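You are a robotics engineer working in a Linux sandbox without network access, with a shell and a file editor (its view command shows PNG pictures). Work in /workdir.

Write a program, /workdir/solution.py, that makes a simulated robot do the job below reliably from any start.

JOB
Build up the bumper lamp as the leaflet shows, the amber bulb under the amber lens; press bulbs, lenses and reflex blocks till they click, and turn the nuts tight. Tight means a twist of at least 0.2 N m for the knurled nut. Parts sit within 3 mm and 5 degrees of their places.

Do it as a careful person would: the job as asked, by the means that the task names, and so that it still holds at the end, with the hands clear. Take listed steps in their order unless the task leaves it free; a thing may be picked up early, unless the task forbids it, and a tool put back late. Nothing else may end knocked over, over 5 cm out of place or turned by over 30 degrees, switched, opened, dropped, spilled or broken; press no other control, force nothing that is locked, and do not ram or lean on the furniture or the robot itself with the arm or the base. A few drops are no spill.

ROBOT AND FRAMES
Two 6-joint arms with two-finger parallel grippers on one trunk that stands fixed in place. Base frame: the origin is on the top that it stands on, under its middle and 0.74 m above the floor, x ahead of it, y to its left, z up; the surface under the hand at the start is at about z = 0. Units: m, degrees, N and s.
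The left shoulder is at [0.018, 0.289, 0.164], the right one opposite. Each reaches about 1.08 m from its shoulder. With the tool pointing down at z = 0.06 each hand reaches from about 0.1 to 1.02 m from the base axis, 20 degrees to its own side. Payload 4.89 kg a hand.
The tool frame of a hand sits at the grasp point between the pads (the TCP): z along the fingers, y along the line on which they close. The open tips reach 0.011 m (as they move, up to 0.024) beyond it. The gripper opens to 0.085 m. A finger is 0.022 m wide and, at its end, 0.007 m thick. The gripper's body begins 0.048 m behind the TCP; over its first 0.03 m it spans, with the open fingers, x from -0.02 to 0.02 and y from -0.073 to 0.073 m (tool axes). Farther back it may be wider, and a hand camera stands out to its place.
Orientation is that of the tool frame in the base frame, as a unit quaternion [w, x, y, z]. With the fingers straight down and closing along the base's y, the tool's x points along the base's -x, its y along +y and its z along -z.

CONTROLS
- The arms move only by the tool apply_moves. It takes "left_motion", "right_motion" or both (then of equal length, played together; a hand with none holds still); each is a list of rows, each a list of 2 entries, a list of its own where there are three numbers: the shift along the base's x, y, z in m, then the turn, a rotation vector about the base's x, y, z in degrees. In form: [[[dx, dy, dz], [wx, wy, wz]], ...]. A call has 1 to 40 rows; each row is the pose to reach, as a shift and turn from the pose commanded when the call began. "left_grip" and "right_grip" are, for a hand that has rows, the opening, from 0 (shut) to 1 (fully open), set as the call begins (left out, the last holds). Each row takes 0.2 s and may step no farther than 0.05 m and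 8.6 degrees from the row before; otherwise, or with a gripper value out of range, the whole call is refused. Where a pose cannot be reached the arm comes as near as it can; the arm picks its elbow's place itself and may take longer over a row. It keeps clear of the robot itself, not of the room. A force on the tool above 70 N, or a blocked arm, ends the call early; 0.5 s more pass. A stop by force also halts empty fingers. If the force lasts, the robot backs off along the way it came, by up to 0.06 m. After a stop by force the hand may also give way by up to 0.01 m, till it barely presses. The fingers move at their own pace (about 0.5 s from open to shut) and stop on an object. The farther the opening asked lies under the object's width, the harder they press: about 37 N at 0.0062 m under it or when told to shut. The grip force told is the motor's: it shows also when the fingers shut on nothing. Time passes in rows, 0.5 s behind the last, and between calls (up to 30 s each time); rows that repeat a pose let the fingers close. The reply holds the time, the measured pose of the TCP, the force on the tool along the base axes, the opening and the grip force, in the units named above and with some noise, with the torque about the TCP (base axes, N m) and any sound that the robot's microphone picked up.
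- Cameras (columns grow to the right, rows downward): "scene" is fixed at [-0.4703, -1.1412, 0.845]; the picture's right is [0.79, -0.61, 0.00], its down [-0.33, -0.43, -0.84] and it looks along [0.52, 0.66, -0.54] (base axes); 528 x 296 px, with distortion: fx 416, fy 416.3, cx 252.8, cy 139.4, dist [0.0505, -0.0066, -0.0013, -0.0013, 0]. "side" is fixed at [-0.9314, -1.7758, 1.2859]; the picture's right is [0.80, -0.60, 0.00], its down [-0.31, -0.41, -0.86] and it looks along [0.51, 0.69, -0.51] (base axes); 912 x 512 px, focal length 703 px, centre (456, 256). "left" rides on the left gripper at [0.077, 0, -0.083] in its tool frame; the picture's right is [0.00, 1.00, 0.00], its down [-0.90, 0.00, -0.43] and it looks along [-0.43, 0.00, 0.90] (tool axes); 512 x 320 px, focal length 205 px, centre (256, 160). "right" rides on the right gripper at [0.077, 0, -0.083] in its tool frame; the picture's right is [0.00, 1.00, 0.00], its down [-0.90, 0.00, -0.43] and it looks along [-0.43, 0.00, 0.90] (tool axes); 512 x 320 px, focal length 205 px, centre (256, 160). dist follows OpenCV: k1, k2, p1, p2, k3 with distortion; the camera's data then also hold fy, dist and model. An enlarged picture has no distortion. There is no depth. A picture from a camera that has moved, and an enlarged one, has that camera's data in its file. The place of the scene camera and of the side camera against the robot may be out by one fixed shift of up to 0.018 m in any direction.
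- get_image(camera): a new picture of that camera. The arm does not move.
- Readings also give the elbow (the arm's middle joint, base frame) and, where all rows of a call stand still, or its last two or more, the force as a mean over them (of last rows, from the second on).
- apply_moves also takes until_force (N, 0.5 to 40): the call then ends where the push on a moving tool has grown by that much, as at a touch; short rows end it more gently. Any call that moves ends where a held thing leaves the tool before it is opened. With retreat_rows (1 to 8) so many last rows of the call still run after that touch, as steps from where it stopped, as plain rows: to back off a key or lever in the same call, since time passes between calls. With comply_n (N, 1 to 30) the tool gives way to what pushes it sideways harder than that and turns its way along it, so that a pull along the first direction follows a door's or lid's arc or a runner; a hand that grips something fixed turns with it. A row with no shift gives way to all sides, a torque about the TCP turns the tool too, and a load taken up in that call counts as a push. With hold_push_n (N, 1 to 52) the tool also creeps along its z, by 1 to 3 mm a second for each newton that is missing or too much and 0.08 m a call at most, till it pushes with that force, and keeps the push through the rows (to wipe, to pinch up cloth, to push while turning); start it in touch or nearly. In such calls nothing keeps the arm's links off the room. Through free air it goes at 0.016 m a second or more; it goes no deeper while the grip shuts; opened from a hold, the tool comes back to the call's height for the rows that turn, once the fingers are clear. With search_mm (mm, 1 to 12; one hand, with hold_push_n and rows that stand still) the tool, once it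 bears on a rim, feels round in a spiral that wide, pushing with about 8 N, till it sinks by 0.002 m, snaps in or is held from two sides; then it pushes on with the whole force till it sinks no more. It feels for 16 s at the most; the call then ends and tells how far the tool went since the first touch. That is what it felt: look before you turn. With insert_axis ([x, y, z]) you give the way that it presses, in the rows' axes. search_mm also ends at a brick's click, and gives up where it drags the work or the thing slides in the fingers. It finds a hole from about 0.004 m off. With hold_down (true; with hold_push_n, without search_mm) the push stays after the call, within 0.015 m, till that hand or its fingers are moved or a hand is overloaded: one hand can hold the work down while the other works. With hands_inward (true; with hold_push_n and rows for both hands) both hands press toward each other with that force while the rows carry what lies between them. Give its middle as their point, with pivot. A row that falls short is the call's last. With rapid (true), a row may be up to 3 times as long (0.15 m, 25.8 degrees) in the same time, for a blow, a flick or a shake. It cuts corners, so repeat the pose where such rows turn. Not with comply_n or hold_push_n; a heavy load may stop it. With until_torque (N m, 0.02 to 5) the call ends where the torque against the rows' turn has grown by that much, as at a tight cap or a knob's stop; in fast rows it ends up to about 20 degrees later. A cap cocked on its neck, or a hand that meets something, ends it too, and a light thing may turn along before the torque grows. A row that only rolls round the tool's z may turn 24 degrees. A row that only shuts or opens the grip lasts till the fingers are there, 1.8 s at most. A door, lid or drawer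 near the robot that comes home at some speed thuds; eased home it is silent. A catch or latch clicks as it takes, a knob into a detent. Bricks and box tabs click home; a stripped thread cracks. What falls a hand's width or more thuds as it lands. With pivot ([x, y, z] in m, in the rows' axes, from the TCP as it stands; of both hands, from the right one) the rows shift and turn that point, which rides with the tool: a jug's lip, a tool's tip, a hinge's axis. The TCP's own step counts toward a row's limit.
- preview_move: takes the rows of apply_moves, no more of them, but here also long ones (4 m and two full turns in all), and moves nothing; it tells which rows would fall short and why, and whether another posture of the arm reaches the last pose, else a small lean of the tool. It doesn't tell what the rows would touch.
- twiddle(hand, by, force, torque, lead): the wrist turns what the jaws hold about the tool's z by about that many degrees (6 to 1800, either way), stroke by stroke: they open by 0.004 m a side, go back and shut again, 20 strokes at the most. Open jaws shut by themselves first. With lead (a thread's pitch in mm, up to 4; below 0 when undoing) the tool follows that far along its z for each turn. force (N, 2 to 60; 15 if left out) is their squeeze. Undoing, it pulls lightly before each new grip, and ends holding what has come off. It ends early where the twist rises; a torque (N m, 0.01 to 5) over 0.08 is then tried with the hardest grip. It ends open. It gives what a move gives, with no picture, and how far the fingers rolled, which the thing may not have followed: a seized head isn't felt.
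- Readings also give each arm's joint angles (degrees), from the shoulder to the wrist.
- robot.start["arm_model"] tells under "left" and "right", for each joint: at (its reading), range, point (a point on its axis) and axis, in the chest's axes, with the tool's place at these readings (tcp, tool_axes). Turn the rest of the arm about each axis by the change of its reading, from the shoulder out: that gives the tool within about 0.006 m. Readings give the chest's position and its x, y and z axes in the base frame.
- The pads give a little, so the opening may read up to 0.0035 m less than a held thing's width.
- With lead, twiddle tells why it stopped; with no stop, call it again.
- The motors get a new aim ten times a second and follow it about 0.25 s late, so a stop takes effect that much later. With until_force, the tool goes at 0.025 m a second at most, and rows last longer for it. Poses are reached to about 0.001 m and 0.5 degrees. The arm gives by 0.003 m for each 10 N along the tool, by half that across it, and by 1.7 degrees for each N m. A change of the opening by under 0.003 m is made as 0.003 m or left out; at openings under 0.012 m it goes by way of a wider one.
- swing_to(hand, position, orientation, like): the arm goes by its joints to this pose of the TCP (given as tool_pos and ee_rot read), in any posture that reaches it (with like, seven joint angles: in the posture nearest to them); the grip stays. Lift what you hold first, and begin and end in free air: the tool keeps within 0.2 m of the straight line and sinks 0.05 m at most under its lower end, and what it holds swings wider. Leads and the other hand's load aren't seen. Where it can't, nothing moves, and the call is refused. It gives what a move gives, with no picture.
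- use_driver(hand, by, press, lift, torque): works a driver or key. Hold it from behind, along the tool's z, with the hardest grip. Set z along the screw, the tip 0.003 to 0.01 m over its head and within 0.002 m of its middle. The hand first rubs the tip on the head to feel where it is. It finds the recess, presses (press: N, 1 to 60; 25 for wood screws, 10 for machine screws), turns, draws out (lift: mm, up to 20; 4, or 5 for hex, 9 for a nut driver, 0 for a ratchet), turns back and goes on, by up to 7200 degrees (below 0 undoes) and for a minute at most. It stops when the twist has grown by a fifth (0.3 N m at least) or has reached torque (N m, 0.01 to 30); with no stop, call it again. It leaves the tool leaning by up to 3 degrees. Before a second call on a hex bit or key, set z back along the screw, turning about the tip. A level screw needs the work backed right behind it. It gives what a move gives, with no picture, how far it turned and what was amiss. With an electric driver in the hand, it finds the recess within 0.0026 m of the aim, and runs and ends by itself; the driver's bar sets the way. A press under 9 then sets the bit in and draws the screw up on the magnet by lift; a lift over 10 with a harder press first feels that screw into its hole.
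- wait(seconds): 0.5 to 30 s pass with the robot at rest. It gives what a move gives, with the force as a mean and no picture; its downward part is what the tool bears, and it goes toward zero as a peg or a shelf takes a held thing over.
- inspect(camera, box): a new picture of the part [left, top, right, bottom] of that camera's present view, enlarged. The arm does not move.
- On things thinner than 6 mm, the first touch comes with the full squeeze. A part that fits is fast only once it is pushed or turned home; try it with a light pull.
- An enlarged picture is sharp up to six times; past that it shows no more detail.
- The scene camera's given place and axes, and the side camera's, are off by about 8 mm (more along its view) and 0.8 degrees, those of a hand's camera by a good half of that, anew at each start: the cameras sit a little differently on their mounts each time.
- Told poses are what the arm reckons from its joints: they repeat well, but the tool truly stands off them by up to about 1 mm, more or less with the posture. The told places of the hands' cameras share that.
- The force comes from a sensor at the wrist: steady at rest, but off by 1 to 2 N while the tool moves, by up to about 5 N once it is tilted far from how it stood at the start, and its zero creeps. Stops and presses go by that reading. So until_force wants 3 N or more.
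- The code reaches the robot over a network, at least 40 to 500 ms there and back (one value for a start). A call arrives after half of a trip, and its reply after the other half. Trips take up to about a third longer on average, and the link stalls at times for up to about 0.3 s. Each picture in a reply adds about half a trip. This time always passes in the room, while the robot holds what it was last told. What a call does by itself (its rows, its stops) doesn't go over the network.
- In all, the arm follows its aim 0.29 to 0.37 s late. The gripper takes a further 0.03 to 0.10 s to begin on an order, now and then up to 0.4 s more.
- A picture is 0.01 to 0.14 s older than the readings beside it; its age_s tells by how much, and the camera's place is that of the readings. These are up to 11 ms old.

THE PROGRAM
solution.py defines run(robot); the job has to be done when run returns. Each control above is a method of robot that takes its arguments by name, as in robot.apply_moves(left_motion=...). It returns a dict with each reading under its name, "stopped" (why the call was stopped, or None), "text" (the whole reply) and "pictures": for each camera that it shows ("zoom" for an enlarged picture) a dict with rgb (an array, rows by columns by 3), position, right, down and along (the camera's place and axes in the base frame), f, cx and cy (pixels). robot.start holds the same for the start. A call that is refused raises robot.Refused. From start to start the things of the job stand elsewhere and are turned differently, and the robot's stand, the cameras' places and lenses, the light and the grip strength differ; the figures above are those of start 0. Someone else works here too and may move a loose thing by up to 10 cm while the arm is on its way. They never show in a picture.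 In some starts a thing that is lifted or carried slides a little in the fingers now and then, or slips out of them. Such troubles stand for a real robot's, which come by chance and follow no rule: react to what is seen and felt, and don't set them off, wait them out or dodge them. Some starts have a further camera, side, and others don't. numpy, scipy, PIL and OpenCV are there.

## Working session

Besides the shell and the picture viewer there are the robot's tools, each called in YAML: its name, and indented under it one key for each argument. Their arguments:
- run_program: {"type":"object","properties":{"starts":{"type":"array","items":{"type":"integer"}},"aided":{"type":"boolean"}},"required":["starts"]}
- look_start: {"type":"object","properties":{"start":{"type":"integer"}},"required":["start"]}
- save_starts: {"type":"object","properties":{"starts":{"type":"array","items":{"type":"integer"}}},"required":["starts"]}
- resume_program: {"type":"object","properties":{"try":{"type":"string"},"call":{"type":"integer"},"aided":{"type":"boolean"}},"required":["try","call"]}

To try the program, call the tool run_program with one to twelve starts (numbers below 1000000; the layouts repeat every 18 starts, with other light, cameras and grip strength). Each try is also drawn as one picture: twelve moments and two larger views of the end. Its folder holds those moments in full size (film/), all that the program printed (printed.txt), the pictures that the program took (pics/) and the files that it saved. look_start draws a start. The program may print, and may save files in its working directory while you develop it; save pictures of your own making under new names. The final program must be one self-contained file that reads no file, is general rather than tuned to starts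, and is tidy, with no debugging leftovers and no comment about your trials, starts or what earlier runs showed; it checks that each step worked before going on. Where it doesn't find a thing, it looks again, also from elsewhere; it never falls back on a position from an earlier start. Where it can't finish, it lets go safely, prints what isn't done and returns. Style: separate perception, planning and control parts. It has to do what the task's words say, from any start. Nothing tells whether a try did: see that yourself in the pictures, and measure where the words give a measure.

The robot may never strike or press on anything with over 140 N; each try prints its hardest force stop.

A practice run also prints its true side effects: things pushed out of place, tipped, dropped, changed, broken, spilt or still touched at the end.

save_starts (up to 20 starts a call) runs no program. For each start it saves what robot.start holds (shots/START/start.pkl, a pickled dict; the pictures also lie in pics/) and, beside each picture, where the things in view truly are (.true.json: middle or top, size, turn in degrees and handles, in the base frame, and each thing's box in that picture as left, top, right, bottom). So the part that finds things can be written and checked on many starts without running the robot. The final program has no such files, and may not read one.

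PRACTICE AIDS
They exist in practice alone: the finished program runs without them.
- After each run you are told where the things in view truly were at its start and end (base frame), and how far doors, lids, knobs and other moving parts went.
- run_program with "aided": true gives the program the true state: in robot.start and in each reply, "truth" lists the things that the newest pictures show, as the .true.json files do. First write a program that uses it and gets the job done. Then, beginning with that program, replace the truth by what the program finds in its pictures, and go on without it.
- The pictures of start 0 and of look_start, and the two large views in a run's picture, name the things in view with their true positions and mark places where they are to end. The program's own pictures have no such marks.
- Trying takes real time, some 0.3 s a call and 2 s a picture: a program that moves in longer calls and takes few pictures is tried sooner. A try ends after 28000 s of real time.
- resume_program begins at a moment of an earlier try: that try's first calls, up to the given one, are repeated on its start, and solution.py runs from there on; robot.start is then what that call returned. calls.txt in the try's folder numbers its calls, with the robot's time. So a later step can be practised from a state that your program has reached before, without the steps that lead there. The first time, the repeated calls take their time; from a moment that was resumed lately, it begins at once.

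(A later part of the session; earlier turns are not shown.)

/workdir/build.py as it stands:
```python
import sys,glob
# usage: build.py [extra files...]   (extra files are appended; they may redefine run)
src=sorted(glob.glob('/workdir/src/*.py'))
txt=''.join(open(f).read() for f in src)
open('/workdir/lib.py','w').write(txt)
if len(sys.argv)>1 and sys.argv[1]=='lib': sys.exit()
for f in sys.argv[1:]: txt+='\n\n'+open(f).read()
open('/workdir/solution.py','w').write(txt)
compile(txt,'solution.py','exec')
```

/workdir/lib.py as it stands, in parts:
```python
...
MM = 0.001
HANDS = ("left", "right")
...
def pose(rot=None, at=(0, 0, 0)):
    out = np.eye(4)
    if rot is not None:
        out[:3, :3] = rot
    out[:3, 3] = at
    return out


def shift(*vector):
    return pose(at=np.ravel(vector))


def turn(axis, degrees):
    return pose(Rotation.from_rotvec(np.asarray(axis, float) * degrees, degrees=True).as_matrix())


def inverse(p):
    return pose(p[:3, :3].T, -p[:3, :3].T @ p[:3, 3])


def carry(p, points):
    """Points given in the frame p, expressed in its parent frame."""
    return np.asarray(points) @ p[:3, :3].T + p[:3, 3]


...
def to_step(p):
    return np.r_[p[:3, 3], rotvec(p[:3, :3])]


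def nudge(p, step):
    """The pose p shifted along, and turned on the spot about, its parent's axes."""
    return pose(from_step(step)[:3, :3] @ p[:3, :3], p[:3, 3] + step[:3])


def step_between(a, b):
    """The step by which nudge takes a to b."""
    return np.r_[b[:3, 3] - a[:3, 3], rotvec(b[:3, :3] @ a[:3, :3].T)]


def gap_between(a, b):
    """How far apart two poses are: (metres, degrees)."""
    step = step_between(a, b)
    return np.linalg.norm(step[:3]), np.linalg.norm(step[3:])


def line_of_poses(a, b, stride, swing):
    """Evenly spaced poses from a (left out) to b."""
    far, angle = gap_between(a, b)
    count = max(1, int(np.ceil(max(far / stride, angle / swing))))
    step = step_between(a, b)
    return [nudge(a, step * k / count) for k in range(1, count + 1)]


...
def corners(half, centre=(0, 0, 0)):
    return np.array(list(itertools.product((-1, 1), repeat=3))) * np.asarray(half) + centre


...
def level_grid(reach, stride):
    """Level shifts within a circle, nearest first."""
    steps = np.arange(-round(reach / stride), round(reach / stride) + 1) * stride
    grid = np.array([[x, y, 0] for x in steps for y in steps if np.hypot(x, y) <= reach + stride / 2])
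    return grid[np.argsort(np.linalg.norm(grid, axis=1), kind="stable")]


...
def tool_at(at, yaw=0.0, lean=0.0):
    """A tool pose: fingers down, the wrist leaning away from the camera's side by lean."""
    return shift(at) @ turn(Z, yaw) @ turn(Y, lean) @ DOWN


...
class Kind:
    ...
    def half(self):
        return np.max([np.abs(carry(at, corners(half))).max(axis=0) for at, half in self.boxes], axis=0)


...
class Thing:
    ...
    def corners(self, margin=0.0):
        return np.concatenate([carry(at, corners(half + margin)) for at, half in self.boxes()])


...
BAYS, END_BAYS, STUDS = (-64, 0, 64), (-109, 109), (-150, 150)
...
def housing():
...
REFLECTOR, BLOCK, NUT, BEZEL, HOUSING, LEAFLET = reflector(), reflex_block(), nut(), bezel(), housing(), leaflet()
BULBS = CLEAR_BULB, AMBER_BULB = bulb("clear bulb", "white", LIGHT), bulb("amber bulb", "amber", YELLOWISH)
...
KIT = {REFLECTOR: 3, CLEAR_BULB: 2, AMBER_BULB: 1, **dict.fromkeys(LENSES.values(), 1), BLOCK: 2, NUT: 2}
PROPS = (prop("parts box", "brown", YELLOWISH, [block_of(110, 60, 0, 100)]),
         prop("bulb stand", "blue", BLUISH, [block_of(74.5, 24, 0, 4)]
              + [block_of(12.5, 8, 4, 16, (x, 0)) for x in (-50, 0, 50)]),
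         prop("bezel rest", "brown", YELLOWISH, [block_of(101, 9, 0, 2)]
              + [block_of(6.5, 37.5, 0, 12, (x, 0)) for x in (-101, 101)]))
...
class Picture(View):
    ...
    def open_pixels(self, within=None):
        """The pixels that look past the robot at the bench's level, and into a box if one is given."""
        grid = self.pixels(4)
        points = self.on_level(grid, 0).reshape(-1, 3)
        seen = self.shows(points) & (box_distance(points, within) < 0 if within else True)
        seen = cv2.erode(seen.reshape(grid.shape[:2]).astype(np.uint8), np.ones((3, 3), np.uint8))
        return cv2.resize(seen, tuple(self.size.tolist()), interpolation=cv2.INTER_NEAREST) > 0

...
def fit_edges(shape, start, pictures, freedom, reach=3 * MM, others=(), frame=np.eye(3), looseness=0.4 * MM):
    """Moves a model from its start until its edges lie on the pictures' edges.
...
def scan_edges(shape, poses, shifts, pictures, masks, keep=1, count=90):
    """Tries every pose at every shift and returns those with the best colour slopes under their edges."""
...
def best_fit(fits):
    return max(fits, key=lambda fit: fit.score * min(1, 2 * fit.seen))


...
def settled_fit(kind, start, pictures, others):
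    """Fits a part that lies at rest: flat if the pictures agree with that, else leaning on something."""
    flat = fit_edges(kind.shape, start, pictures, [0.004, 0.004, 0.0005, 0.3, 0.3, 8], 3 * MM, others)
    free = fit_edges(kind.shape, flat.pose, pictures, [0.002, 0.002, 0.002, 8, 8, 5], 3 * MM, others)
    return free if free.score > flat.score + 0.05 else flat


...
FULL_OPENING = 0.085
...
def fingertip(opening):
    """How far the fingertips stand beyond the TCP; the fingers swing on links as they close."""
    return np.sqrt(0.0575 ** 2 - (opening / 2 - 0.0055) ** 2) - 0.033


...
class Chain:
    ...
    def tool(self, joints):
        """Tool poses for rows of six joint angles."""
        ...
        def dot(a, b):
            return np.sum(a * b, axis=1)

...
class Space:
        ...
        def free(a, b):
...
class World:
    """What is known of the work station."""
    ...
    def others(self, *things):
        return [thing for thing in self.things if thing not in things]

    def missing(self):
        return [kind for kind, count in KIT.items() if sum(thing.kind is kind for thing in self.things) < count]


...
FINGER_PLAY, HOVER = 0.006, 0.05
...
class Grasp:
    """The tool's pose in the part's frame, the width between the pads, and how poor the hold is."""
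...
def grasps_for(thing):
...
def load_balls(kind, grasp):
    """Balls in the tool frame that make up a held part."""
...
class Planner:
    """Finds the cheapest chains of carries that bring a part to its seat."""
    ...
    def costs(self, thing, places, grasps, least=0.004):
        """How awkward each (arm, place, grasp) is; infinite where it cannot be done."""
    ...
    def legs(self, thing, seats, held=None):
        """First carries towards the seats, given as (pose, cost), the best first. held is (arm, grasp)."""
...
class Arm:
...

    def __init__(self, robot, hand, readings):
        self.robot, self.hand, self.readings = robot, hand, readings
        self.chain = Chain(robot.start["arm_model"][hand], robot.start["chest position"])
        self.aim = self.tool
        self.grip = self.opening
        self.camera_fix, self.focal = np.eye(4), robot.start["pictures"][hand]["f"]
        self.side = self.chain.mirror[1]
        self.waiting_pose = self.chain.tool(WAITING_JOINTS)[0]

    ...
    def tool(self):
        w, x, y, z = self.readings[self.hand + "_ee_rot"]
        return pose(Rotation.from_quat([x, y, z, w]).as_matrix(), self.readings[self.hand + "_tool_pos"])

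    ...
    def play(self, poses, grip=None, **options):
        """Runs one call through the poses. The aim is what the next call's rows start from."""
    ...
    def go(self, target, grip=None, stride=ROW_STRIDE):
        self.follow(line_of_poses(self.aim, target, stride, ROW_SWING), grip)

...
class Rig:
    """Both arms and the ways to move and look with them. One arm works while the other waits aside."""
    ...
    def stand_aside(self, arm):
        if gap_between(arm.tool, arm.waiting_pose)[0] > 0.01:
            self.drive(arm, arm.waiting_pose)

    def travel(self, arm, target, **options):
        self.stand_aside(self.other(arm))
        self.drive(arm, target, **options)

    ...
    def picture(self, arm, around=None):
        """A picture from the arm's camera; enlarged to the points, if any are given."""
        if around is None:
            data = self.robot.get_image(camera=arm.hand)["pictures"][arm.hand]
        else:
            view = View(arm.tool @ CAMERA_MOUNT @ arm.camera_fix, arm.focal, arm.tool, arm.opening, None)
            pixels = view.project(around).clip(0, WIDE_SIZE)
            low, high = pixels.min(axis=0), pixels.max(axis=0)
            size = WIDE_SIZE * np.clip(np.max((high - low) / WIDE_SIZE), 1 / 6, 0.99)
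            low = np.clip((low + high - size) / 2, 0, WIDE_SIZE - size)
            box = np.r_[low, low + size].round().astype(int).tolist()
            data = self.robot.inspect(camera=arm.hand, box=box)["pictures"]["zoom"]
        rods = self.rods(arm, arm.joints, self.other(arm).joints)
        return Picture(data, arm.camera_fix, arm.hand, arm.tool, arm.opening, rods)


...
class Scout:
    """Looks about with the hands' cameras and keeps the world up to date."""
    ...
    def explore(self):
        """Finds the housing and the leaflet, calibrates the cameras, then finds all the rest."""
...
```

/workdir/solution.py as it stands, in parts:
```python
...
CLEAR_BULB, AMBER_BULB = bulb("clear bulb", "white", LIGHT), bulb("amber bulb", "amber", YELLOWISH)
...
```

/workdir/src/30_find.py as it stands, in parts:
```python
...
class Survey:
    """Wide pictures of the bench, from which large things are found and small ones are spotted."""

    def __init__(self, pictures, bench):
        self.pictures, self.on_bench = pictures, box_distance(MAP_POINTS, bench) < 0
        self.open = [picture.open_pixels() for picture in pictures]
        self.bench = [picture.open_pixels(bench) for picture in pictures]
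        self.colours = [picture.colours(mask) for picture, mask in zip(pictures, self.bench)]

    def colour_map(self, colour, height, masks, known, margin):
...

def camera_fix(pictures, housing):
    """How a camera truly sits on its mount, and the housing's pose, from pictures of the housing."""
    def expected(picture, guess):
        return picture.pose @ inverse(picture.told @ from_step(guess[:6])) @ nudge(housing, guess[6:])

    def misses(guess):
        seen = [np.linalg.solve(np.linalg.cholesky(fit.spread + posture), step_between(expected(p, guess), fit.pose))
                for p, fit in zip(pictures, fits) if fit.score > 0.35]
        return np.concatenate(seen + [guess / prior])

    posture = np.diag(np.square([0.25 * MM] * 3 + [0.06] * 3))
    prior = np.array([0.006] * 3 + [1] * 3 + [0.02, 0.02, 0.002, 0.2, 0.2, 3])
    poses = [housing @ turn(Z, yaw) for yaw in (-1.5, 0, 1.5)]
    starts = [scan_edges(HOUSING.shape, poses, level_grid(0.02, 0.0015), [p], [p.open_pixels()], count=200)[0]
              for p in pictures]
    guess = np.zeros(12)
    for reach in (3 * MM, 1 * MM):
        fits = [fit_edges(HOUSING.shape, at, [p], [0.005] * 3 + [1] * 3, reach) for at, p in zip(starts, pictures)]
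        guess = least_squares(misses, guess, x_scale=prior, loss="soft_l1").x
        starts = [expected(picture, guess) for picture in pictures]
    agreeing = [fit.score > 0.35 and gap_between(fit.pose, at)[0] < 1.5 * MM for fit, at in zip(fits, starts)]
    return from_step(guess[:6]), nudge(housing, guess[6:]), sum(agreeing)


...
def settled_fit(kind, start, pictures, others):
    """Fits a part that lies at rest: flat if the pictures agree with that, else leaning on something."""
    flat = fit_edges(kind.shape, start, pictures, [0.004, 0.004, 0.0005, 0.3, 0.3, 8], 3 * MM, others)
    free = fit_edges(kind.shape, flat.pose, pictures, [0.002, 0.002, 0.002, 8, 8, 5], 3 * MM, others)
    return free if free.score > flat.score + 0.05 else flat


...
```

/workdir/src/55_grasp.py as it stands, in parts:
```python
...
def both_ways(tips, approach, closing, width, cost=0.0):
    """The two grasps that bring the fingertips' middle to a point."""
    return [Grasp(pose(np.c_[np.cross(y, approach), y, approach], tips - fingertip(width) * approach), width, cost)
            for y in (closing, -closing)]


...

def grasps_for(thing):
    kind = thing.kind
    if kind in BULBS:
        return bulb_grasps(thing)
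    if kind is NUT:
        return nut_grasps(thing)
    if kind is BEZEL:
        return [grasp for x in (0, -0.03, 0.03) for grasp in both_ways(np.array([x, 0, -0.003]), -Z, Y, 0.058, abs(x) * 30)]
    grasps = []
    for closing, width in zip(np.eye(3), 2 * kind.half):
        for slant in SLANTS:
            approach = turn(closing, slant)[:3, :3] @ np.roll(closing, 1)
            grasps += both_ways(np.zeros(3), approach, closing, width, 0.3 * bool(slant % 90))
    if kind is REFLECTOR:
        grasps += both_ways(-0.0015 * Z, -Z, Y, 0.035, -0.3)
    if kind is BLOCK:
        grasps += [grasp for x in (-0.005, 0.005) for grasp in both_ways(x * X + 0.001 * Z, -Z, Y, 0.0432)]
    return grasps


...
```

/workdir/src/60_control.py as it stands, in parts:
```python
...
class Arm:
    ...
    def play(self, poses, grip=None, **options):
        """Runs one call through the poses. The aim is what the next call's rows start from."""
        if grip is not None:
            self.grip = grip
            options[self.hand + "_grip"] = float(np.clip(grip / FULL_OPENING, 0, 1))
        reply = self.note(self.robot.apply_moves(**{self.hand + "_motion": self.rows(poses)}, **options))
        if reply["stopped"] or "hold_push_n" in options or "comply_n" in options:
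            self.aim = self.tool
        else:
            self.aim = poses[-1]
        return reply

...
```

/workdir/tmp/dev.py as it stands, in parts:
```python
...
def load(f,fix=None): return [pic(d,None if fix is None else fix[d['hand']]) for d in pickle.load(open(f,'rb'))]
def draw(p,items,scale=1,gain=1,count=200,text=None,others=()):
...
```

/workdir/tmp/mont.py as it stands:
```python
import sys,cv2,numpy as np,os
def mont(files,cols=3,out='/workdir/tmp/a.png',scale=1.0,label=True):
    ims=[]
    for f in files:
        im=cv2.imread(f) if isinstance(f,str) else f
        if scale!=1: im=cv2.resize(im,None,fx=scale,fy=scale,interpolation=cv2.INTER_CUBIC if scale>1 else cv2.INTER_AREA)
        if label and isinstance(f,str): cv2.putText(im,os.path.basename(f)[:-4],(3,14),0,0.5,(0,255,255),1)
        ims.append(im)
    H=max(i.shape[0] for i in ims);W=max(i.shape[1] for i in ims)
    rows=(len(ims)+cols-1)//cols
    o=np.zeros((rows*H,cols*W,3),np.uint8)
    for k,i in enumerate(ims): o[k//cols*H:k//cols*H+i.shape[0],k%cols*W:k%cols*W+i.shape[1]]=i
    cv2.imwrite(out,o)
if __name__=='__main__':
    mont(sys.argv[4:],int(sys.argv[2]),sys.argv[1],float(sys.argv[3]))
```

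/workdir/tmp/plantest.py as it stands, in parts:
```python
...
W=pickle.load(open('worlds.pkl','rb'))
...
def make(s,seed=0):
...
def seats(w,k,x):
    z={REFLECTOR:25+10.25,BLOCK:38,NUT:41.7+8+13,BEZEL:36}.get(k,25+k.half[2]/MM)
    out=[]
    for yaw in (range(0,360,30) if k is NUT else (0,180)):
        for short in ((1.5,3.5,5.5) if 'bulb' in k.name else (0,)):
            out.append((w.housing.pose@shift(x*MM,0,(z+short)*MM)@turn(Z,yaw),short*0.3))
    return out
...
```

```bash
cd /workdir/tmp && cat > pt3.py <<'E'
from plantest import *
rig=make(50,0); w=rig.world; pl=Planner(rig)
t=[t for t in w.things if t.kind is BEZEL][0]; print(to_step(t.pose)*U,[x for x in W[50][1] if 'bezel' in x['name']])
G=grasps_for(t)
print(pl.costs(t,[t.pose],G,-.025)); print(pl.costs(t,[s[0] for s in seats(w,BEZEL,0)],G))
E
python3 pt3.py; ls ../runs/011_start50/pics | head -30
```

```text
[ 323.   -108.     17.      1.53    1.64   93.99] [{'name': 'lamp bezel', 'centre': [0.323, -0.108, 0.017], 'size': [0.336, 0.058, 0.012], 'yaw': 94.0, 'tilt': 2, 'foot_top_z': [0.01, 0.024]}, {'name': 'bezel rest', 'centre': [0.37, -0.05, 0.006], 'size': [0.214, 0.075, 0.012], 'yaw': -90.0, 'tilt': 0, 'foot_top_z': [0.0, 0.012]}]
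[[[10.86 10.86  5.1   5.1    inf   inf]]

 [[10.59 10.59  4.76  4.76   inf   inf]]]
[[[0.43 0.43 1.38 1.38 1.29 1.29]
  [0.43 0.43 1.29 1.29 1.38 1.38]]

 [[0.31 0.31 1.18 1.18 1.24 1.24]
  [0.31 0.31 1.24 1.24 1.18 1.18]]]
000_left.json
000_left.png
000_right.json
000_right.png
000_scene.json
000_scene.png
000_side.json
000_side.png
006_left.json
006_left.png
008_left.json
008_left.png
010_left.json
010_left.png
013_left.json
013_left.png
015_left.json
015_left.png
018_right.json
018_right.png
020_right.json
020_right.png
022_right.json
022_right.png
025_right.json
025_right.png
027_right.json
027_right.png
```

```bash
cd /workdir && python3 - <<'E'
p='src/55_grasp.py'; s=open(p).read()
s=s.replace("""    if kind is BEZEL:
        return [grasp for x in (0, -0.03, 0.03) for grasp in both_ways(np.array([x, 0, -0.003]), -Z, Y, 0.058, abs(x) * 30)]
""","""    if kind is BEZEL:
        return bezel_grasps()
""")
s=s.replace('''def grasps_for(thing):''','''def bezel_grasps():
    """Across the frame, near its middle if that can be reached; else by one rail."""
    across = [both_ways(np.array([x, 0, -0.003]), -Z, Y, 0.058, (x / 0.03) ** 2) for x in np.linspace(-0.09, 0.09, 7)]
    rails = [both_ways(np.array([x, y, -0.003]), -Z, Y, 0.0065, 3) for x in (-0.03, 0, 0.03) for y in (-0.0257, 0.0257)]
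    return sum(across + rails, [])


def grasps_for(thing):''')
open(p,'w').write(s)
E
cat > exp/common.py <<'E'
import pickle, time, os
KEPT=[]
T0=time.time()
def dump(obj,name):
    pickle.dump(obj,open(name,'wb'))
def pd(p):
    d=dict(p.__dict__)
    return {k:d[k] for k in('rgb','told','pose','f','centre','hand','tool','opening','rods','size')}
def keep(name,pictures,**extra):
    for p in pictures: KEPT.append(dict(pd(p),name=name,call=CALLS[0],**extra))
LOG=open('log.txt','w'); REPLIES=open('replies.txt','w')
CALLS=[0]
def _fmt(x):
    if isinstance(x,np.ndarray):
        if x.shape==(4,4): x=to_step(x)
        if x.shape==(6,): return '['+' '.join('%.1f'%v for v in x*[1e3,1e3,1e3,1,1,1])+']'
        return '['+' '.join('%.4g'%v for v in x.ravel())+']'
    if isinstance(x,(tuple,list)): return '('+' '.join(_fmt(v) for v in x)+')'
    if isinstance(x,(float,np.floating)): return '%.4g'%x
    return str(x)
def note(*a):
    LOG.write('%4.0f #%d '%(time.time()-T0,CALLS[0])+' '.join(_fmt(x) for x in a)+'\n'); LOG.flush()
class Spy:
    def __init__(self,robot,start=None):
        self._r=robot; self.start=start or robot.start; self.Refused=robot.Refused; self.last=None
    def __getattr__(self,name):
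        f=getattr(self._r,name)
        def g(**k):
            CALLS[0]+=1
            REPLIES.write('#%d %s %s\n'%(CALLS[0],name,{a:(len(b) if a.endswith('motion') else b) for a,b in k.items()}))
            r=f(**k)
            if name not in('inspect','get_image'): REPLIES.write('   '+r['text'].replace('\n',' | ')+'\n')
            REPLIES.flush(); return r
        return g
KINDS={k.name:k for k in list(KIT)+[BEZEL,HOUSING,LEAFLET]+list(PROPS)}
def save_state(rig,tag=None):
    st=rig.robot.start
    dump(dict(call=CALLS[0],things=[dict(t.__dict__,kind=t.kind.name) for t in rig.world.things],
      arms=[{k:getattr(a,k) for k in('camera_fix','housing','aim','grip')} for a in rig.arms],
      readings={k:v for k,v in rig.readings.items() if k not in('pictures','truth')},
      start={'arm_model':st['arm_model'],'chest position':st['chest position'],'pictures':{h:{'f':st['pictures'][h]['f']} for h in HANDS}}),'state_%d.pkl'%CALLS[0])
    note('STATE',tag)
def load_state(robot,path):
    s=pickle.load(open(path,'rb')); CALLS[0]=s['call']
    start={**s['readings'],**{k:v for k,v in robot.start.items() if k!='pictures'},**s['start']}
    world=World(); world.unexplored=[]
    world.things=[Thing(**dict(t,kind=KINDS[t['kind']])) for t in s['things']]; world.housing=world.things[0]
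    rig=Rig(Spy(robot,start),world)
    for a,d in zip(rig.arms,s['arms']): a.__dict__.update(d)
    return rig
def begin(robot):
    world=World(); rig=Rig(Spy(robot),world)
    for arm in rig.arms:
        t=arm.tool.copy(); t[2,3]=max(t[2,3],0.35); arm.go(t)
    return rig
E
cat > exp/explore.py <<'E'
def run(robot):
    rig=begin(robot); scout=Scout(rig); world=rig.world
    try:
        scout.explore()
        note('missing',[k.name for k in world.missing()])
        for t in world.things: note(t.kind.name,t.pose)
        for a in rig.arms: rig.stand_aside(a)
        save_state(rig)
    finally:
        dump(KEPT,'kept.pkl')
E
python3 - <<'E'
p='/workdir/src/30_find.py'; s=open(p).read()
s=s.replace("return free if free.score > flat.score + 0.05 else flat","return free if free.score > flat.score + (0.05 if kind in BULBS + (BEZEL,) else 0.3) else flat")
open(p,'w').write(s)
E
python3 build.py exp/common.py exp/explore.py
```

```text
(no output)
```

run_program:
  starts: [7]

```text
start 7: the program ran to its end; ended at 192 s after 73 calls; force stops 0; side effects: none; picture: runs/013_start7/film.png
truly, at the start (base frame, m): chrome reflector middle [0.32, 0.318, 0.01], turned -122.0 degrees; chrome reflector middle [0.042, 0.234, 0.01], turned -33.0 degrees; chrome reflector middle [0.139, 0.239, 0.01], turned 89.0 degrees; lamp bezel middle [0.417, -0.09, 0.015], turned 92.0 degrees; amber bulb middle [0.328, 0.114, 0.01], turned 34.0 degrees; clear bulb middle [0.242, 0.208, 0.01], turned -111.0 degrees; clear bulb middle [0.383, 0.23, 0.012], turned 139.0 degrees; amber lamp lens middle [0.231, -0.498, 0.022], turned 9.0 degrees; red lamp lens middle [0.372, -0.313, 0.022], turned 97.0 degrees; white lamp lens middle [0.021, -0.267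, 0.022], turned 8.0 degrees; red reflex block middle [0.263, -0.317, 0.013], turned -108.0 degrees; red reflex block middle [0.317, -0.585, 0.013], turned -170.0 degrees; knurled nut middle [0.444, -0.491, 0.008], turned -43.0 degrees; knurled nut middle [0.264, -0.39, 0.008], turned -52.0 degrees; leaflet middle [0.575, -0.047, 0.133], turned -93.0 degrees; parts box middle [0.645, -0.57, 0.05], turned -86.0 degrees
truly, at the end (base frame, m): chrome reflector middle [0.32, 0.318, 0.01], turned -122.0 degrees; chrome reflector middle [0.042, 0.234, 0.01], turned -33.0 degrees; chrome reflector middle [0.139, 0.239, 0.01], turned 89.0 degrees; lamp bezel middle [0.417, -0.09, 0.015], turned 92.0 degrees; amber bulb middle [0.328, 0.114, 0.01], turned 34.0 degrees; clear bulb middle [0.242, 0.208, 0.01], turned -111.0 degrees; clear bulb middle [0.383, 0.23, 0.012], turned 139.0 degrees; amber lamp lens middle [0.231, -0.498, 0.022], turned 9.0 degrees; red lamp lens middle [0.372, -0.313, 0.022], turned 97.0 degrees; white lamp lens middle [0.021, -0.267, 0.022], turned 8.0 degrees; red reflex block middle [0.263, -0.317, 0.013], turned -108.0 degrees; red reflex block middle [0.317, -0.585, 0.013], turned -170.0 degrees; knurled nut middle [0.444, -0.491, 0.008], turned -43.0 degrees; knurled nut middle [0.264, -0.39, 0.008], turned -52.0 degrees
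```

```bash
cd /workdir && cat runs/013_start7/log.txt | tail -22 && cat > exp/m1.py <<'E'
SEAT_Z={REFLECTOR:25+10.25,BLOCK:38,NUT:41.7+8+13,BEZEL:36}
def seats_for(w,k,x):
    z=SEAT_Z.get(k,25+k.half[2]/MM); out=[]
    for yaw in (range(0,360,30) if k is NUT else (0,180)):
        for short in ((1.5,3.5,5.5) if k in BULBS else (0,)):
            out.append((w.housing.pose@shift(x*MM,0,(z+short)*MM)@turn(Z,yaw),short*0.3))
    return out
def feel(arm,target,force,stride=0.002):
    poses=line_of_poses(arm.aim,target,stride,1)
    for k in range(0,len(poses),40):
        r=arm.play(poses[k:k+40],until_force=force)
        if r['stopped']: return True
    return False
def fix(arm,target):
    return nudge(arm.aim,step_between(arm.tool,target))
def take(rig,t,leg):
    arm,g=leg.arm,leg.grasp; w=rig.world
    rig.travel(arm,shift(HOVER*Z)@t.pose@g.tool,grip=min(FULL_OPENING,g.width+2*FINGER_PLAY))
    p=rig.picture(arm,t.corners(0.008)); keep('hover',[p],kind=t.kind.name,at=t.pose)
    f=settled_fit(t.kind,t.pose,[p],w.others(t)); note('hover',t.kind.name,f.score,f.seen,step_between(t.pose,f.pose)); t.pose=f.pose
    target=t.pose@g.tool
    arm.go(fix(arm,shift(0.03*Z)@target)); note('above',step_between(shift(0.03*Z)@target,arm.tool))
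    hit=feel(arm,fix(arm,target),5,0.005); note('down',hit,step_between(target,arm.tool),arm.force)
    arm.play([arm.aim],grip=max(0,g.width-0.0065)); note('shut',arm.opening,arm.readings[arm.hand+'_finger_force'],step_between(target,arm.tool),arm.force)
    held=Grasp(inverse(t.pose)@arm.tool,g.width)
    arm.go(shift(0.06*Z)@arm.aim)
    return inhand(rig,arm,t,held)
def inhand(rig,arm,t,held,extra=None):
    t.pose=arm.tool@inverse(held.tool)
    pts=t.corners(0.006)
    p=rig.picture(arm,pts if extra is None else np.r_[pts,extra]); keep('held',[p],kind=t.kind.name,at=t.pose,housing=arm.housing)
    f=fit_edges(t.kind.shape,t.pose,[p],[.002,.001,.001,1,3,1 if t.kind not in BULBS else 5],2*MM,frame=arm.tool[:3,:3])
    note('in hand',f.score,f.seen,inverse(arm.tool)@f.pose@held.tool,'opening',arm.opening); t.pose=f.pose
    return Grasp(inverse(t.pose)@arm.tool,held.width)
def to_seat(rig,t,leg,held,height):
    arm=leg.arm; w=rig.world
    place=arm.housing@inverse(w.housing.pose)@leg.place
    rig.travel(arm,shift(height*Z)@place@held.tool,load=load_balls(t.kind,held),without=[t])
    held=inhand(rig,arm,t,held)
    p=rig.picture(arm,place[:3,3]+corners([.05,.05,.01])); keep('seat',[p],kind=t.kind.name,at=t.pose,housing=arm.housing)
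    f=fit_edges(HOUSING.shape,arm.housing,[p],[.001,.001,.0005,.1,.1,.2],1.5*MM,[t]+[o for o in w.things if o.fitted])
    note('housing',f.score,f.seen,step_between(arm.housing,f.pose))
    return place,held
def run(robot):
    rig=load_state(robot,'/workdir/runs/013_start7/state_73.pkl'); w=rig.world; pl=Planner(rig)
    try:
        for x in BAYS:
            t=[t for t in w.things if t.kind is REFLECTOR and not t.fitted][0]
            leg=pl.legs(t,seats_for(w,REFLECTOR,x))[0]; arm=leg.arm; note('leg',arm.hand,leg.final,leg.cost,leg.grasp.tool)
            held=take(rig,t,leg)
            place,held=to_seat(rig,t,leg,held,0.03)
            target=place@held.tool
            arm.go(fix(arm,shift(0.017*Z)@target)); note('above',step_between(target,arm.tool))
            hit=feel(arm,fix(arm,shift(-0.002*Z)@target),4,0.0015); note('down',hit,step_between(target,arm.tool),arm.force)
            arm.play([arm.aim],grip=held.width+0.008); note('open',step_between(target,arm.tool),arm.force)
            arm.go(shift(0.05*Z)@arm.aim); t.pose=place; t.fitted=True
            p=rig.picture(arm,t.corners(0.01)); keep('done',[p],kind=t.kind.name,at=t.pose)
            f=fit_edges(t.kind.shape,t.pose,[p],[.002,.002,.002,2,2,2],2*MM,w.others(t)); note('done',f.score,f.seen,step_between(place,f.pose))
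            save_state(rig)
    finally: dump(KEPT,'kept.pkl')
E
python3 build.py exp/common.py exp/m1.py
```

```text
 127 #72 spot [0.376 0.228 0.012] ((0.91 clear bulb))
 127 #72 missing ()
 127 #72 housing [249.9 -50.3 0.1 0.1 0.0 89.9]
 127 #72 leaflet [574.1 -48.0 2.1 -0.1 -0.4 -93.1]
 127 #72 bezel [417.8 -89.9 12.7 9.4 8.0 92.1]
 127 #72 parts box [648.4 -569.4 -1.0 0.1 -0.1 94.1]
 127 #72 bulb stand [419.2 206.2 -0.4 0.1 0.0 84.7]
 127 #72 bezel rest [371.5 -50.3 -1.3 0.1 -0.1 89.9]
 127 #72 red lens [372.7 -313.1 21.9 66.1 74.9 74.5]
 127 #72 amber lens [220.7 -499.6 22.2 89.9 7.0 7.1]
 127 #72 reflex block [263.0 -316.7 13.2 0.0 0.0 72.1]
 127 #72 nut [263.6 -390.1 7.6 -0.1 -0.0 -0.3]
 127 #72 nut [444.0 -491.5 7.5 0.1 0.1 1.6]
 127 #72 white lens [40.2 -263.9 21.6 89.9 6.0 6.0]
 127 #72 reflector [137.8 238.6 13.0 -3.6 -3.4 89.0]
 127 #72 clear bulb [242.0 207.7 10.2 -112.1 5.6 106.7]
 127 #72 reflex block [318.2 -584.1 12.5 -0.2 -0.1 9.6]
 127 #72 reflector [41.8 233.3 10.7 -0.2 -0.2 147.4]
 127 #72 reflector [319.7 318.0 10.6 -0.2 -0.2 58.1]
 127 #72 amber bulb [328.3 113.7 10.0 53.3 74.4 -32.2]
 127 #72 clear bulb [382.3 229.3 13.0 124.1 1.8 -101.2]
 130 #73 STATE None
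```

resume_program:
  try: "013_start7"
  call: 73

```text
start 7: the program ran to its end; ended at 299 s after 52 calls; force stops 0; side effects: none; picture: runs/014_start7/film.png
truly, at the start (base frame, m): chrome reflector middle [0.32, 0.318, 0.01], turned -122.0 degrees; chrome reflector middle [0.042, 0.234, 0.01], turned -33.0 degrees; chrome reflector middle [0.139, 0.239, 0.01], turned 89.0 degrees; lamp bezel middle [0.417, -0.09, 0.015], turned 92.0 degrees; amber bulb middle [0.328, 0.114, 0.01], turned 34.0 degrees; clear bulb middle [0.242, 0.208, 0.01], turned -111.0 degrees; clear bulb middle [0.383, 0.23, 0.012], turned 139.0 degrees; amber lamp lens middle [0.231, -0.498, 0.022], turned 9.0 degrees; red lamp lens middle [0.372, -0.313, 0.022], turned 97.0 degrees; white lamp lens middle [0.021, -0.267, 0.022], turned 8.0 degrees; red reflex block middle [0.263, -0.317, 0.013], turned -108.0 degrees; red reflex block middle [0.317, -0.585, 0.013], turned -170.0 degrees; knurled nut middle [0.444, -0.491, 0.008], turned -43.0 degrees; knurled nut middle [0.264, -0.39, 0.008], turned -52.0 degrees; leaflet middle [0.575, -0.047, 0.133], turned -93.0 degrees; parts box middle [0.645, -0.57, 0.05], turned -86.0 degrees
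truly, at the end (base frame, m): chrome reflector middle [0.25, 0.014, 0.034], turned 90.0 degrees; chrome reflector middle [0.25, -0.05, 0.034], turned 90.0 degrees; chrome reflector middle [0.249, -0.114, 0.034], turned -90.0 degrees; lamp bezel middle [0.417, -0.09, 0.015], turned 92.0 degrees; amber bulb middle [0.328, 0.114, 0.01], turned 34.0 degrees; clear bulb middle [0.242, 0.208, 0.01], turned -111.0 degrees; clear bulb middle [0.383, 0.23, 0.012], turned 139.0 degrees; amber lamp lens middle [0.231, -0.498, 0.022], turned 9.0 degrees; red lamp lens middle [0.372, -0.313, 0.022], turned 97.0 degrees; white lamp lens middle [0.021, -0.267, 0.022], turned 8.0 degrees; red reflex block middle [0.263, -0.317, 0.013], turned -108.0 degrees; red reflex block middle [0.317, -0.585, 0.013], turned -170.0 degrees; knurled nut middle [0.444, -0.491, 0.008], turned -43.0 degrees; knurled nut middle [0.264, -0.39, 0.008], turned -52.0 degrees; bezel rest middle [0.37, -0.05, 0.006], turned -90.0 degrees; bulb stand middle [0.418, 0.206, 0.008], turned -95.0 degrees
```

```bash
cd /workdir && cat runs/014_start7/log.txt; grep -A1 until_force runs/014_start7/replies.txt | cut -c1-700 | head -8; tail -3 runs/014_start7/calls.txt; cat > tmp/showk.py <<'E'
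from dev import *
K={k.name:k for k in list(KIT)+[BEZEL]}
run=sys.argv[1]; P=load(glob.glob('/workdir/runs/%s*/kept.pkl'%run)[0]); names=sys.argv[2].split(',') if len(sys.argv)>2 else None
P=[p for p in P if not names or names==['all'] or p.name in names]
if len(sys.argv)>3: P=P[int(sys.argv[3]):int(sys.argv[4])]
ims=[]
for p in P:
    items=[(K[p.extra['kind']].shape,p.extra['at'])] if 'kind' in p.extra else []
    if p.name=='seat': items.append((HOUSING.shape,p.extra['housing']))
    ims.append(draw(p,items,gain=1.25,count=110,text='%s #%s'%(p.name,p.extra.get('call'))))
mont(ims,3 if len(ims)<10 else 4,scale=1 if len(ims)<10 else 0.9)
E
cd tmp; python3 showk.py 014 all 0 9
```

```text
  91 #73 leg right True 0.6552 [0.0 0.0 21.7 0.0 180.0 0.0]
 100 #76 hover reflector 0.8197 1 [0.4 0.2 -2.7 0.5 4.4 0.0]
 101 #77 above [-0.3 -0.2 1.1 0.1 0.0 -0.2]
 102 #78 down False [-0.0 0.5 -0.1 0.1 0.0 0.3] [-0.4 0 0.4]
 103 #79 shut 0.0349 33.2 [-0.0 0.4 -0.0 0.1 0.0 0.3] [-0.2 -0.2 0.3]
 105 #81 in hand 0.8414 0.8792 [-0.1 0.2 0.2 0.1 0.0 -0.1] opening 0.0349
 112 #84 in hand 0.2989 0.8792 [0.3 0.5 0.1 0.5 0.1 -0.3] opening 0.0349
 113 #85 housing 0.8479 0.1583 [0.1 0.0 -0.3 0.0 -0.0 0.0]
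 114 #86 above [-0.3 -0.1 16.4 0.2 -0.0 -0.0]
 116 #87 down True [0.1 -0.2 3.3 0.4 -0.0 -0.0] [0.1 0.8 1]
 117 #88 open [0.0 -0.2 3.3 0.1 -0.4 -0.0] [0.2 0.5 0.3]
 118 #90 done 0.8204 0.9125 [-0.3 0.9 -0.5 -0.1 -0.4 -0.4]
 118 #90 STATE None
 118 #90 leg right True 0.7009 [0.0 0.0 21.7 0.0 180.0 0.0]
 123 #93 hover reflector 0.8412 1 [-0.5 0.4 -0.4 0.1 0.2 -0.0]
 124 #94 above [0.5 0.4 0.4 -0.2 0.0 -0.1]
 125 #95 down False [-0.7 -0.2 0.2 0.1 -0.1 0.2] [-0.2 0.1 -0.4]
 126 #96 shut 0.0349 33.3 [-0.7 -0.2 0.2 0.1 -0.1 0.2] [-0.2 0.3 0.2]
 128 #98 in hand 0.8438 0.8792 [-0.2 0.0 0.3 -0.1 -0.2 -0.1] opening 0.0349
 136 #101 in hand 0.8181 0.8833 [1.5 0.5 -0.1 -0.2 0.1 0.0] opening 0.0349
 137 #102 housing 0.8473 0.1833 [0.1 0.1 -0.1 -0.0 0.0 -0.0]
 138 #103 above [0.1 0.1 17.0 0.2 -0.0 0.0]
 141 #104 down True [0.3 0.7 -0.7 -0.2 0.2 0.0] [0.1 0.2 1.2]
 141 #105 open [0.3 0.7 -0.7 -0.1 0.1 0.0] [0 0 0.5]
 142 #107 done 0.8093 0.9125 [0.3 0.4 -0.5 -0.2 -0.1 0.0]
 142 #107 STATE None
 143 #107 leg left True 0.254 [0.0 0.0 21.7 180.0 0.0 0.0]
 153 #111 hover reflector 0.8043 1 [0.4 0.1 0.1 -0.1 0.1 0.0]
 153 #112 above [0.3 -0.4 0.0 -0.0 -0.0 0.2]
 155 #113 down False [0.1 -0.3 0.0 -0.1 0.1 -0.5] [0.1 0.6 0.5]
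 156 #114 shut 0.0349 33.3 [-0.0 -0.3 0.1 -0.1 0.1 -0.4] [0.3 0.5 0.5]
 157 #116 in hand 0.8556 0.8792 [-0.5 0.5 0.3 0.2 -0.2 0.3] opening 0.0349
 164 #119 in hand 0.8503 0.8708 [1.4 -0.5 -0.4 0.0 -0.0 0.0] opening 0.0349
 165 #120 housing 0.7311 0.1708 [-0.1 -0.0 -0.0 -0.0 0.0 0.0]
 166 #121 above [0.0 -0.1 17.2 0.2 -0.1 -0.2]
 169 #122 down False [0.3 -0.6 -0.8 0.3 0.0 -0.1] [-0.1 0.5 3]
 170 #123 open [0.3 -0.3 -1.7 0.0 0.0 0.2] [0.3 0.3 0]
 171 #125 done 0.8242 0.9125 [0.2 -0.9 -0.1 -0.0 -0.2 -0.2]
 171 #125 STATE None
#78 apply_moves {'right_motion': 7, 'until_force': 5}
   time_s: 208.6 | left_tool_pos: [-0.231, 0.7437, 0.2857] | left_ee_rot: [0.001, 0.966, -0.257, 0.0] | left_force: [-0.3, 0.6, 0.1] | left_ft_torque: [-0.11, -0.06, 0.01] | left_opening: 0.0851 | left_finger_force: 0.0 | left_joint angles: [-149.8, -10.0, 0.0, 108.1, 98.1, 90.1, 0.4] | left_elbow: [0.1271, 0.3889, 0.5831] | right_tool_pos: [0.1381, 0.2392, 0.0319] | right_ee_rot: [0.003, -0.703, 0.711, 0.003] | right_force: [-0.4, 0.0, 0.4] | right_ft_torque: [0.0, -0.07, 0.01] | right_opening: 0.0474 | right_finger_force: 0.1 | right_joint angles: [71.6, 34.3, 0.0, 93.8, 128.6, 89.9, -17.8] | right_elbow: [0.1291, -0.1901, 0.5151] | right joints allow a turn about the tool's z of: [190.0, 
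--
#87 apply_moves {'right_motion': 13, 'until_force': 4}
   time_s: 223.2 | left_tool_pos: [-0.231, 0.7437, 0.2857] | left_ee_rot: [0.001, 0.966, -0.257, 0.0] | left_force: [-0.4, 0.8, 0.3] | left_ft_torque: [-0.15, -0.07, 0.01] | left_opening: 0.0851 | left_finger_force: 0.0 | left_joint angles: [-149.8, -10.0, 0.0, 108.1, 98.1, 90.1, 0.4] | left_elbow: [0.1271, 0.3889, 0.5831] | right_tool_pos: [0.2489, -0.1144, 0.0602] | right_ee_rot: [0.002, 0.708, 0.706, 0.004] | right_force: [0.1, 0.8, 1.0] | right_ft_torque: [-0.06, 0.03, 0.0] | right_opening: 0.0349 | right_finger_force: 33.6 | right_joint angles: [36.6, -4.9, 0.0, 141.7, 137.3, 90.2, 126.8] | right_elbow: [0.027, -0.436, 0.587] | right joints allow a turn about the tool's z of: [40.0, -30
--
#95 apply_moves {'right_motion': 7, 'until_force': 5}
   time_s: 238.8 | left_tool_pos: [-0.231, 0.7437, 0.2857] | left_ee_rot: [0.001, 0.966, -0.257, 0.0] | left_force: [-0.3, 0.4, -0.1] | left_ft_torque: [-0.09, -0.06, 0.02] | left_opening: 0.0851 | left_finger_force: 0.0 | left_joint angles: [-149.8, -10.0, 0.0, 108.1, 98.1, 90.1, 0.4] | left_elbow: [0.1271, 0.3889, 0.5831] | right_tool_pos: [0.0406, 0.2334, 0.0322] | right_ee_rot: [-0.003, 0.96, -0.279, 0.0] | right_force: [-0.2, 0.1, -0.4] | right_ft_torque: [-0.01, -0.03, 0.01] | right_opening: 0.0467 | right_finger_force: 0.2 | right_joint angles: [79.9, 33.3, 0.0, 95.5, 129.1, 90.0, -67.7] | right_elbow: [0.0939, -0.1889, 0.519] | right joints allow a turn about the tool's z of: [240.0,
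123 297.5 s apply_moves
124 299.0 s apply_moves
125 299.2 s inspect
```

View /workdir/tmp/a.png

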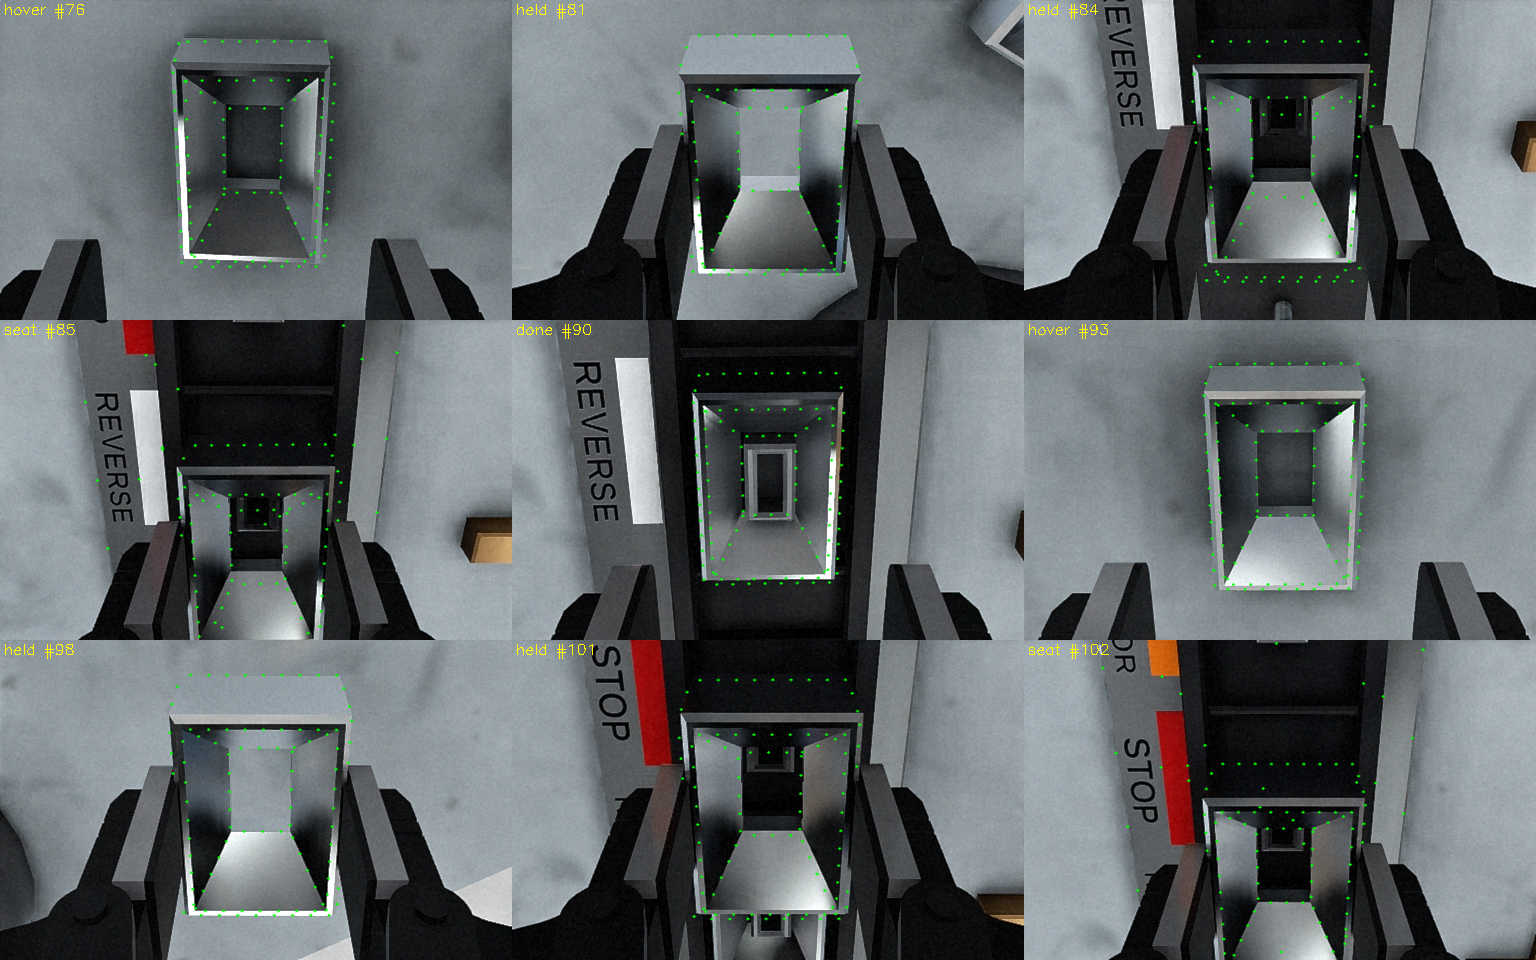

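```bash
cd /workdir && cat > tmp/rep.py <<'E'
import sys,re,glob
t=open(glob.glob('/workdir/runs/%s*/replies.txt'%sys.argv[1])[0]).read()
lo,hi=int(sys.argv[2]),int(sys.argv[3])
for b in re.split(r'(?m)^(?=#\d+ )',t):
    if not b: continue
    n=int(b[1:].split()[0])
    if lo<=n<=hi:
        head,_,rest=b.partition('\n'); hand='left' if 'left' in head else 'right'
        keep=[x.strip() for x in rest.split(' | ') if not re.match(r'\s*(left_|right_|chest|(left|right) joints allow)',x) or re.match(r'\s*%s_(tool_pos|force|opening|ft_t)'%hand,x)]
        print(head,' '.join(keep).replace(hand+'_',''))
E
python3 tmp/rep.py 014 86 88; python3 tmp/rep.py 014 122 122; grep -o 'right joints allow[^|]*' runs/014_start7/replies.txt | head -1
```

```text
#86 apply_moves {'right_motion': 1} time_s: 220.0 tool_pos: [0.2485, -0.1143, 0.0733] force: [-0.1, 0.5, -0.3] ft_torque: [-0.06, -0.01, 0.01] opening: 0.0349
#87 apply_moves {'right_motion': 13, 'until_force': 4} time_s: 223.2 tool_pos: [0.2489, -0.1144, 0.0602] force: [0.1, 0.8, 1.0] ft_torque: [-0.06, 0.03, 0.0] opening: 0.0349 stopped in row 13 (right hand): the force on the tool changed by as much as was asked; the commanded pose now lies on the row's line, as far along as the tool got
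#88 apply_moves {'right_motion': 1, 'right_grip': 0.5058823529411764} time_s: 225.4 tool_pos: [0.2488, -0.1144, 0.0602] force: [0.2, 0.5, 0.3] ft_torque: [-0.06, 0.02, -0.01] opening: 0.0429
#122 apply_moves {'left_motion': 13, 'until_force': 4} time_s: 296.2 tool_pos: [0.2502, 0.0141, 0.0564] force: [-0.1, 0.5, 3.0] ft_torque: [0.02, -0.03, 0.02] opening: 0.0349
right joints allow a turn about the tool's z of: [150.0, -190.0] 
```

```bash
cd /workdir && python3 - <<'E'
s=open('exp/m1.py').read()
s=s[:s.index('def run(')]
s=s.replace("""    f=fit_edges(t.kind.shape,t.pose,[p],[.002,.001,.001,1,3,1 if t.kind not in BULBS else 5],2*MM,frame=arm.tool[:3,:3])
""","""    R=arm.tool[:3,:3]; grid=level_grid(0.009,0.0015)[:,[0,2,1]]@R.T
    poses=[nudge(t.pose,np.r_[0,0,0,R[:,1]*a]) for a in range(-15,16,5)]
    st=[t.pose]+scan_edges(t.kind.shape,poses,grid,[p],[p.open_pixels()|True],keep=2)
    fr=[.003,.0007,.003,1,5,1] if t.kind not in BULBS else [.003,.0007,.003,4,5,4]
    fits=[fit_edges(t.kind.shape,a,[p],fr,2*MM,frame=R) for a in st]; f=best_fit(fits); note([x.score for x in fits])
""").replace("SEAT_Z={REFLECTOR:25+10.25,BLOCK:38,NUT:41.7+8+13,BEZEL:36}","SEAT_Z={REFLECTOR:24.2+10.25,BLOCK:37,NUT:41.7+8+13,BEZEL:36}")
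open('exp/m.py','w').write(s)
E
cat > exp/m2.py <<'E'
def sound(r): 
    import re
    return [x for x in r['text'].split('\n') if not re.match(r'(left|right|chest|time)',x)]
def run(robot):
    rig=load_state(robot,'/workdir/runs/014_start7/state_125.pkl'); w=rig.world; pl=Planner(rig)
    try:
        for k,x in ((CLEAR_BULB,0),(AMBER_BULB,64),(CLEAR_BULB,-64)):
            while True:
                leg,t=min(((pl.legs(t,seats_for(w,k,x))[0],t) for t in w.things if t.kind is k and not t.fitted),key=lambda a:a[0].cost)
                arm=leg.arm; note('leg',arm.hand,leg.final,leg.cost,leg.grasp.tool,leg.place)
                held=take(rig,t,leg)
                if leg.final: break
                target=leg.place@held.tool
                rig.travel(arm,shift(0.03*Z)@target,load=load_balls(t.kind,held),without=[t])
                hit=feel(arm,fix(arm,shift(-0.002*Z)@target),4,0.002); note('put',hit,step_between(target,arm.tool),arm.force)
                arm.play([arm.aim],grip=held.width+0.012); arm.go(shift(0.05*Z)@arm.aim); t.pose=leg.place
            place,held=to_seat(rig,t,leg,held,0.028)
            target=place@held.tool
            arm.go(fix(arm,shift(0.016*Z)@target)); note('above',step_between(target,arm.tool))
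            hit=feel(arm,fix(arm,target),4,0.001); note('down',hit,step_between(target,arm.tool),arm.force,inverse(arm.housing)@arm.tool@inverse(held.tool))
            keep('in',[rig.picture(arm,t.corners(0.02))],kind=t.kind.name,at=arm.tool@inverse(held.tool))
            arm.play([arm.aim],grip=held.width+0.008); note('open',step_between(target,arm.tool),arm.force)
            arm.go(shift(0.05*Z)@arm.aim); t.pose=place; t.fitted=True
            top=carry(arm.housing,[x*MM,0,0.067])
            yaw=0
            tool=tool_at(top+fingertip(0)*Z,yaw)
            rig.travel(arm,shift(0.04*Z)@tool,grip=0.06)
            p=rig.picture(arm,t.corners(0.01)); keep('done',[p],kind=t.kind.name,at=t.pose)
            f=fit_edges(t.kind.shape,t.pose,[p],[.002,.002,.004,3,3,2],3*MM,w.others(t)); note('done',f.score,f.seen,inverse(arm.housing)@f.pose)
            arm.go(shift(0.015*Z)@tool,grip=0)
            hit=feel(arm,fix(arm,shift(-0.004*Z)@tool),3,0.001); note('touch',hit,step_between(tool,arm.tool),arm.force)
            for F in (6,10,15,22,30,40):
                poses=line_of_poses(arm.aim,shift(-0.018*Z)@arm.aim,0.001,1)
                r=arm.play(poses,until_force=F); note('press',F,step_between(tool,arm.tool),arm.force,sound(r),[k for k in r if k not in rig.robot.start])
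                if 'click' in r['text']: break
            arm.go(shift(0.04*Z)@arm.aim,grip=0.06)
            p=rig.picture(arm,t.corners(0.01)); keep('done',[p],kind=t.kind.name,at=t.pose)
            f=fit_edges(t.kind.shape,t.pose,[p],[.002,.002,.004,3,3,2],3*MM,w.others(t)); note('done',f.score,f.seen,inverse(arm.housing)@f.pose)
            save_state(rig)
    finally: dump(KEPT,'kept.pkl')
E
python3 - <<'E'
p='/workdir/src/60_control.py'; s=open(p).read()
s=s.replace("""        if reply["stopped"] or "hold_push_n" in options or "comply_n" in options:
            self.aim = self.tool
        else:
""","""        if "hold_push_n" in options or "comply_n" in options:
            self.aim = self.tool
        elif reply["stopped"]:
            way = [p for a, b in zip([self.aim] + poses, poses) for p in line_of_poses(a, b, 0.0002, 0.5)]
            self.aim = min(way, key=lambda p: np.dot(gap_between(p, self.tool), [1, 0.0005]))
        else:
""")
open(p,'w').write(s)
E
python3 build.py exp/common.py exp/m.py exp/m2.py
```

```text
(no output)
```

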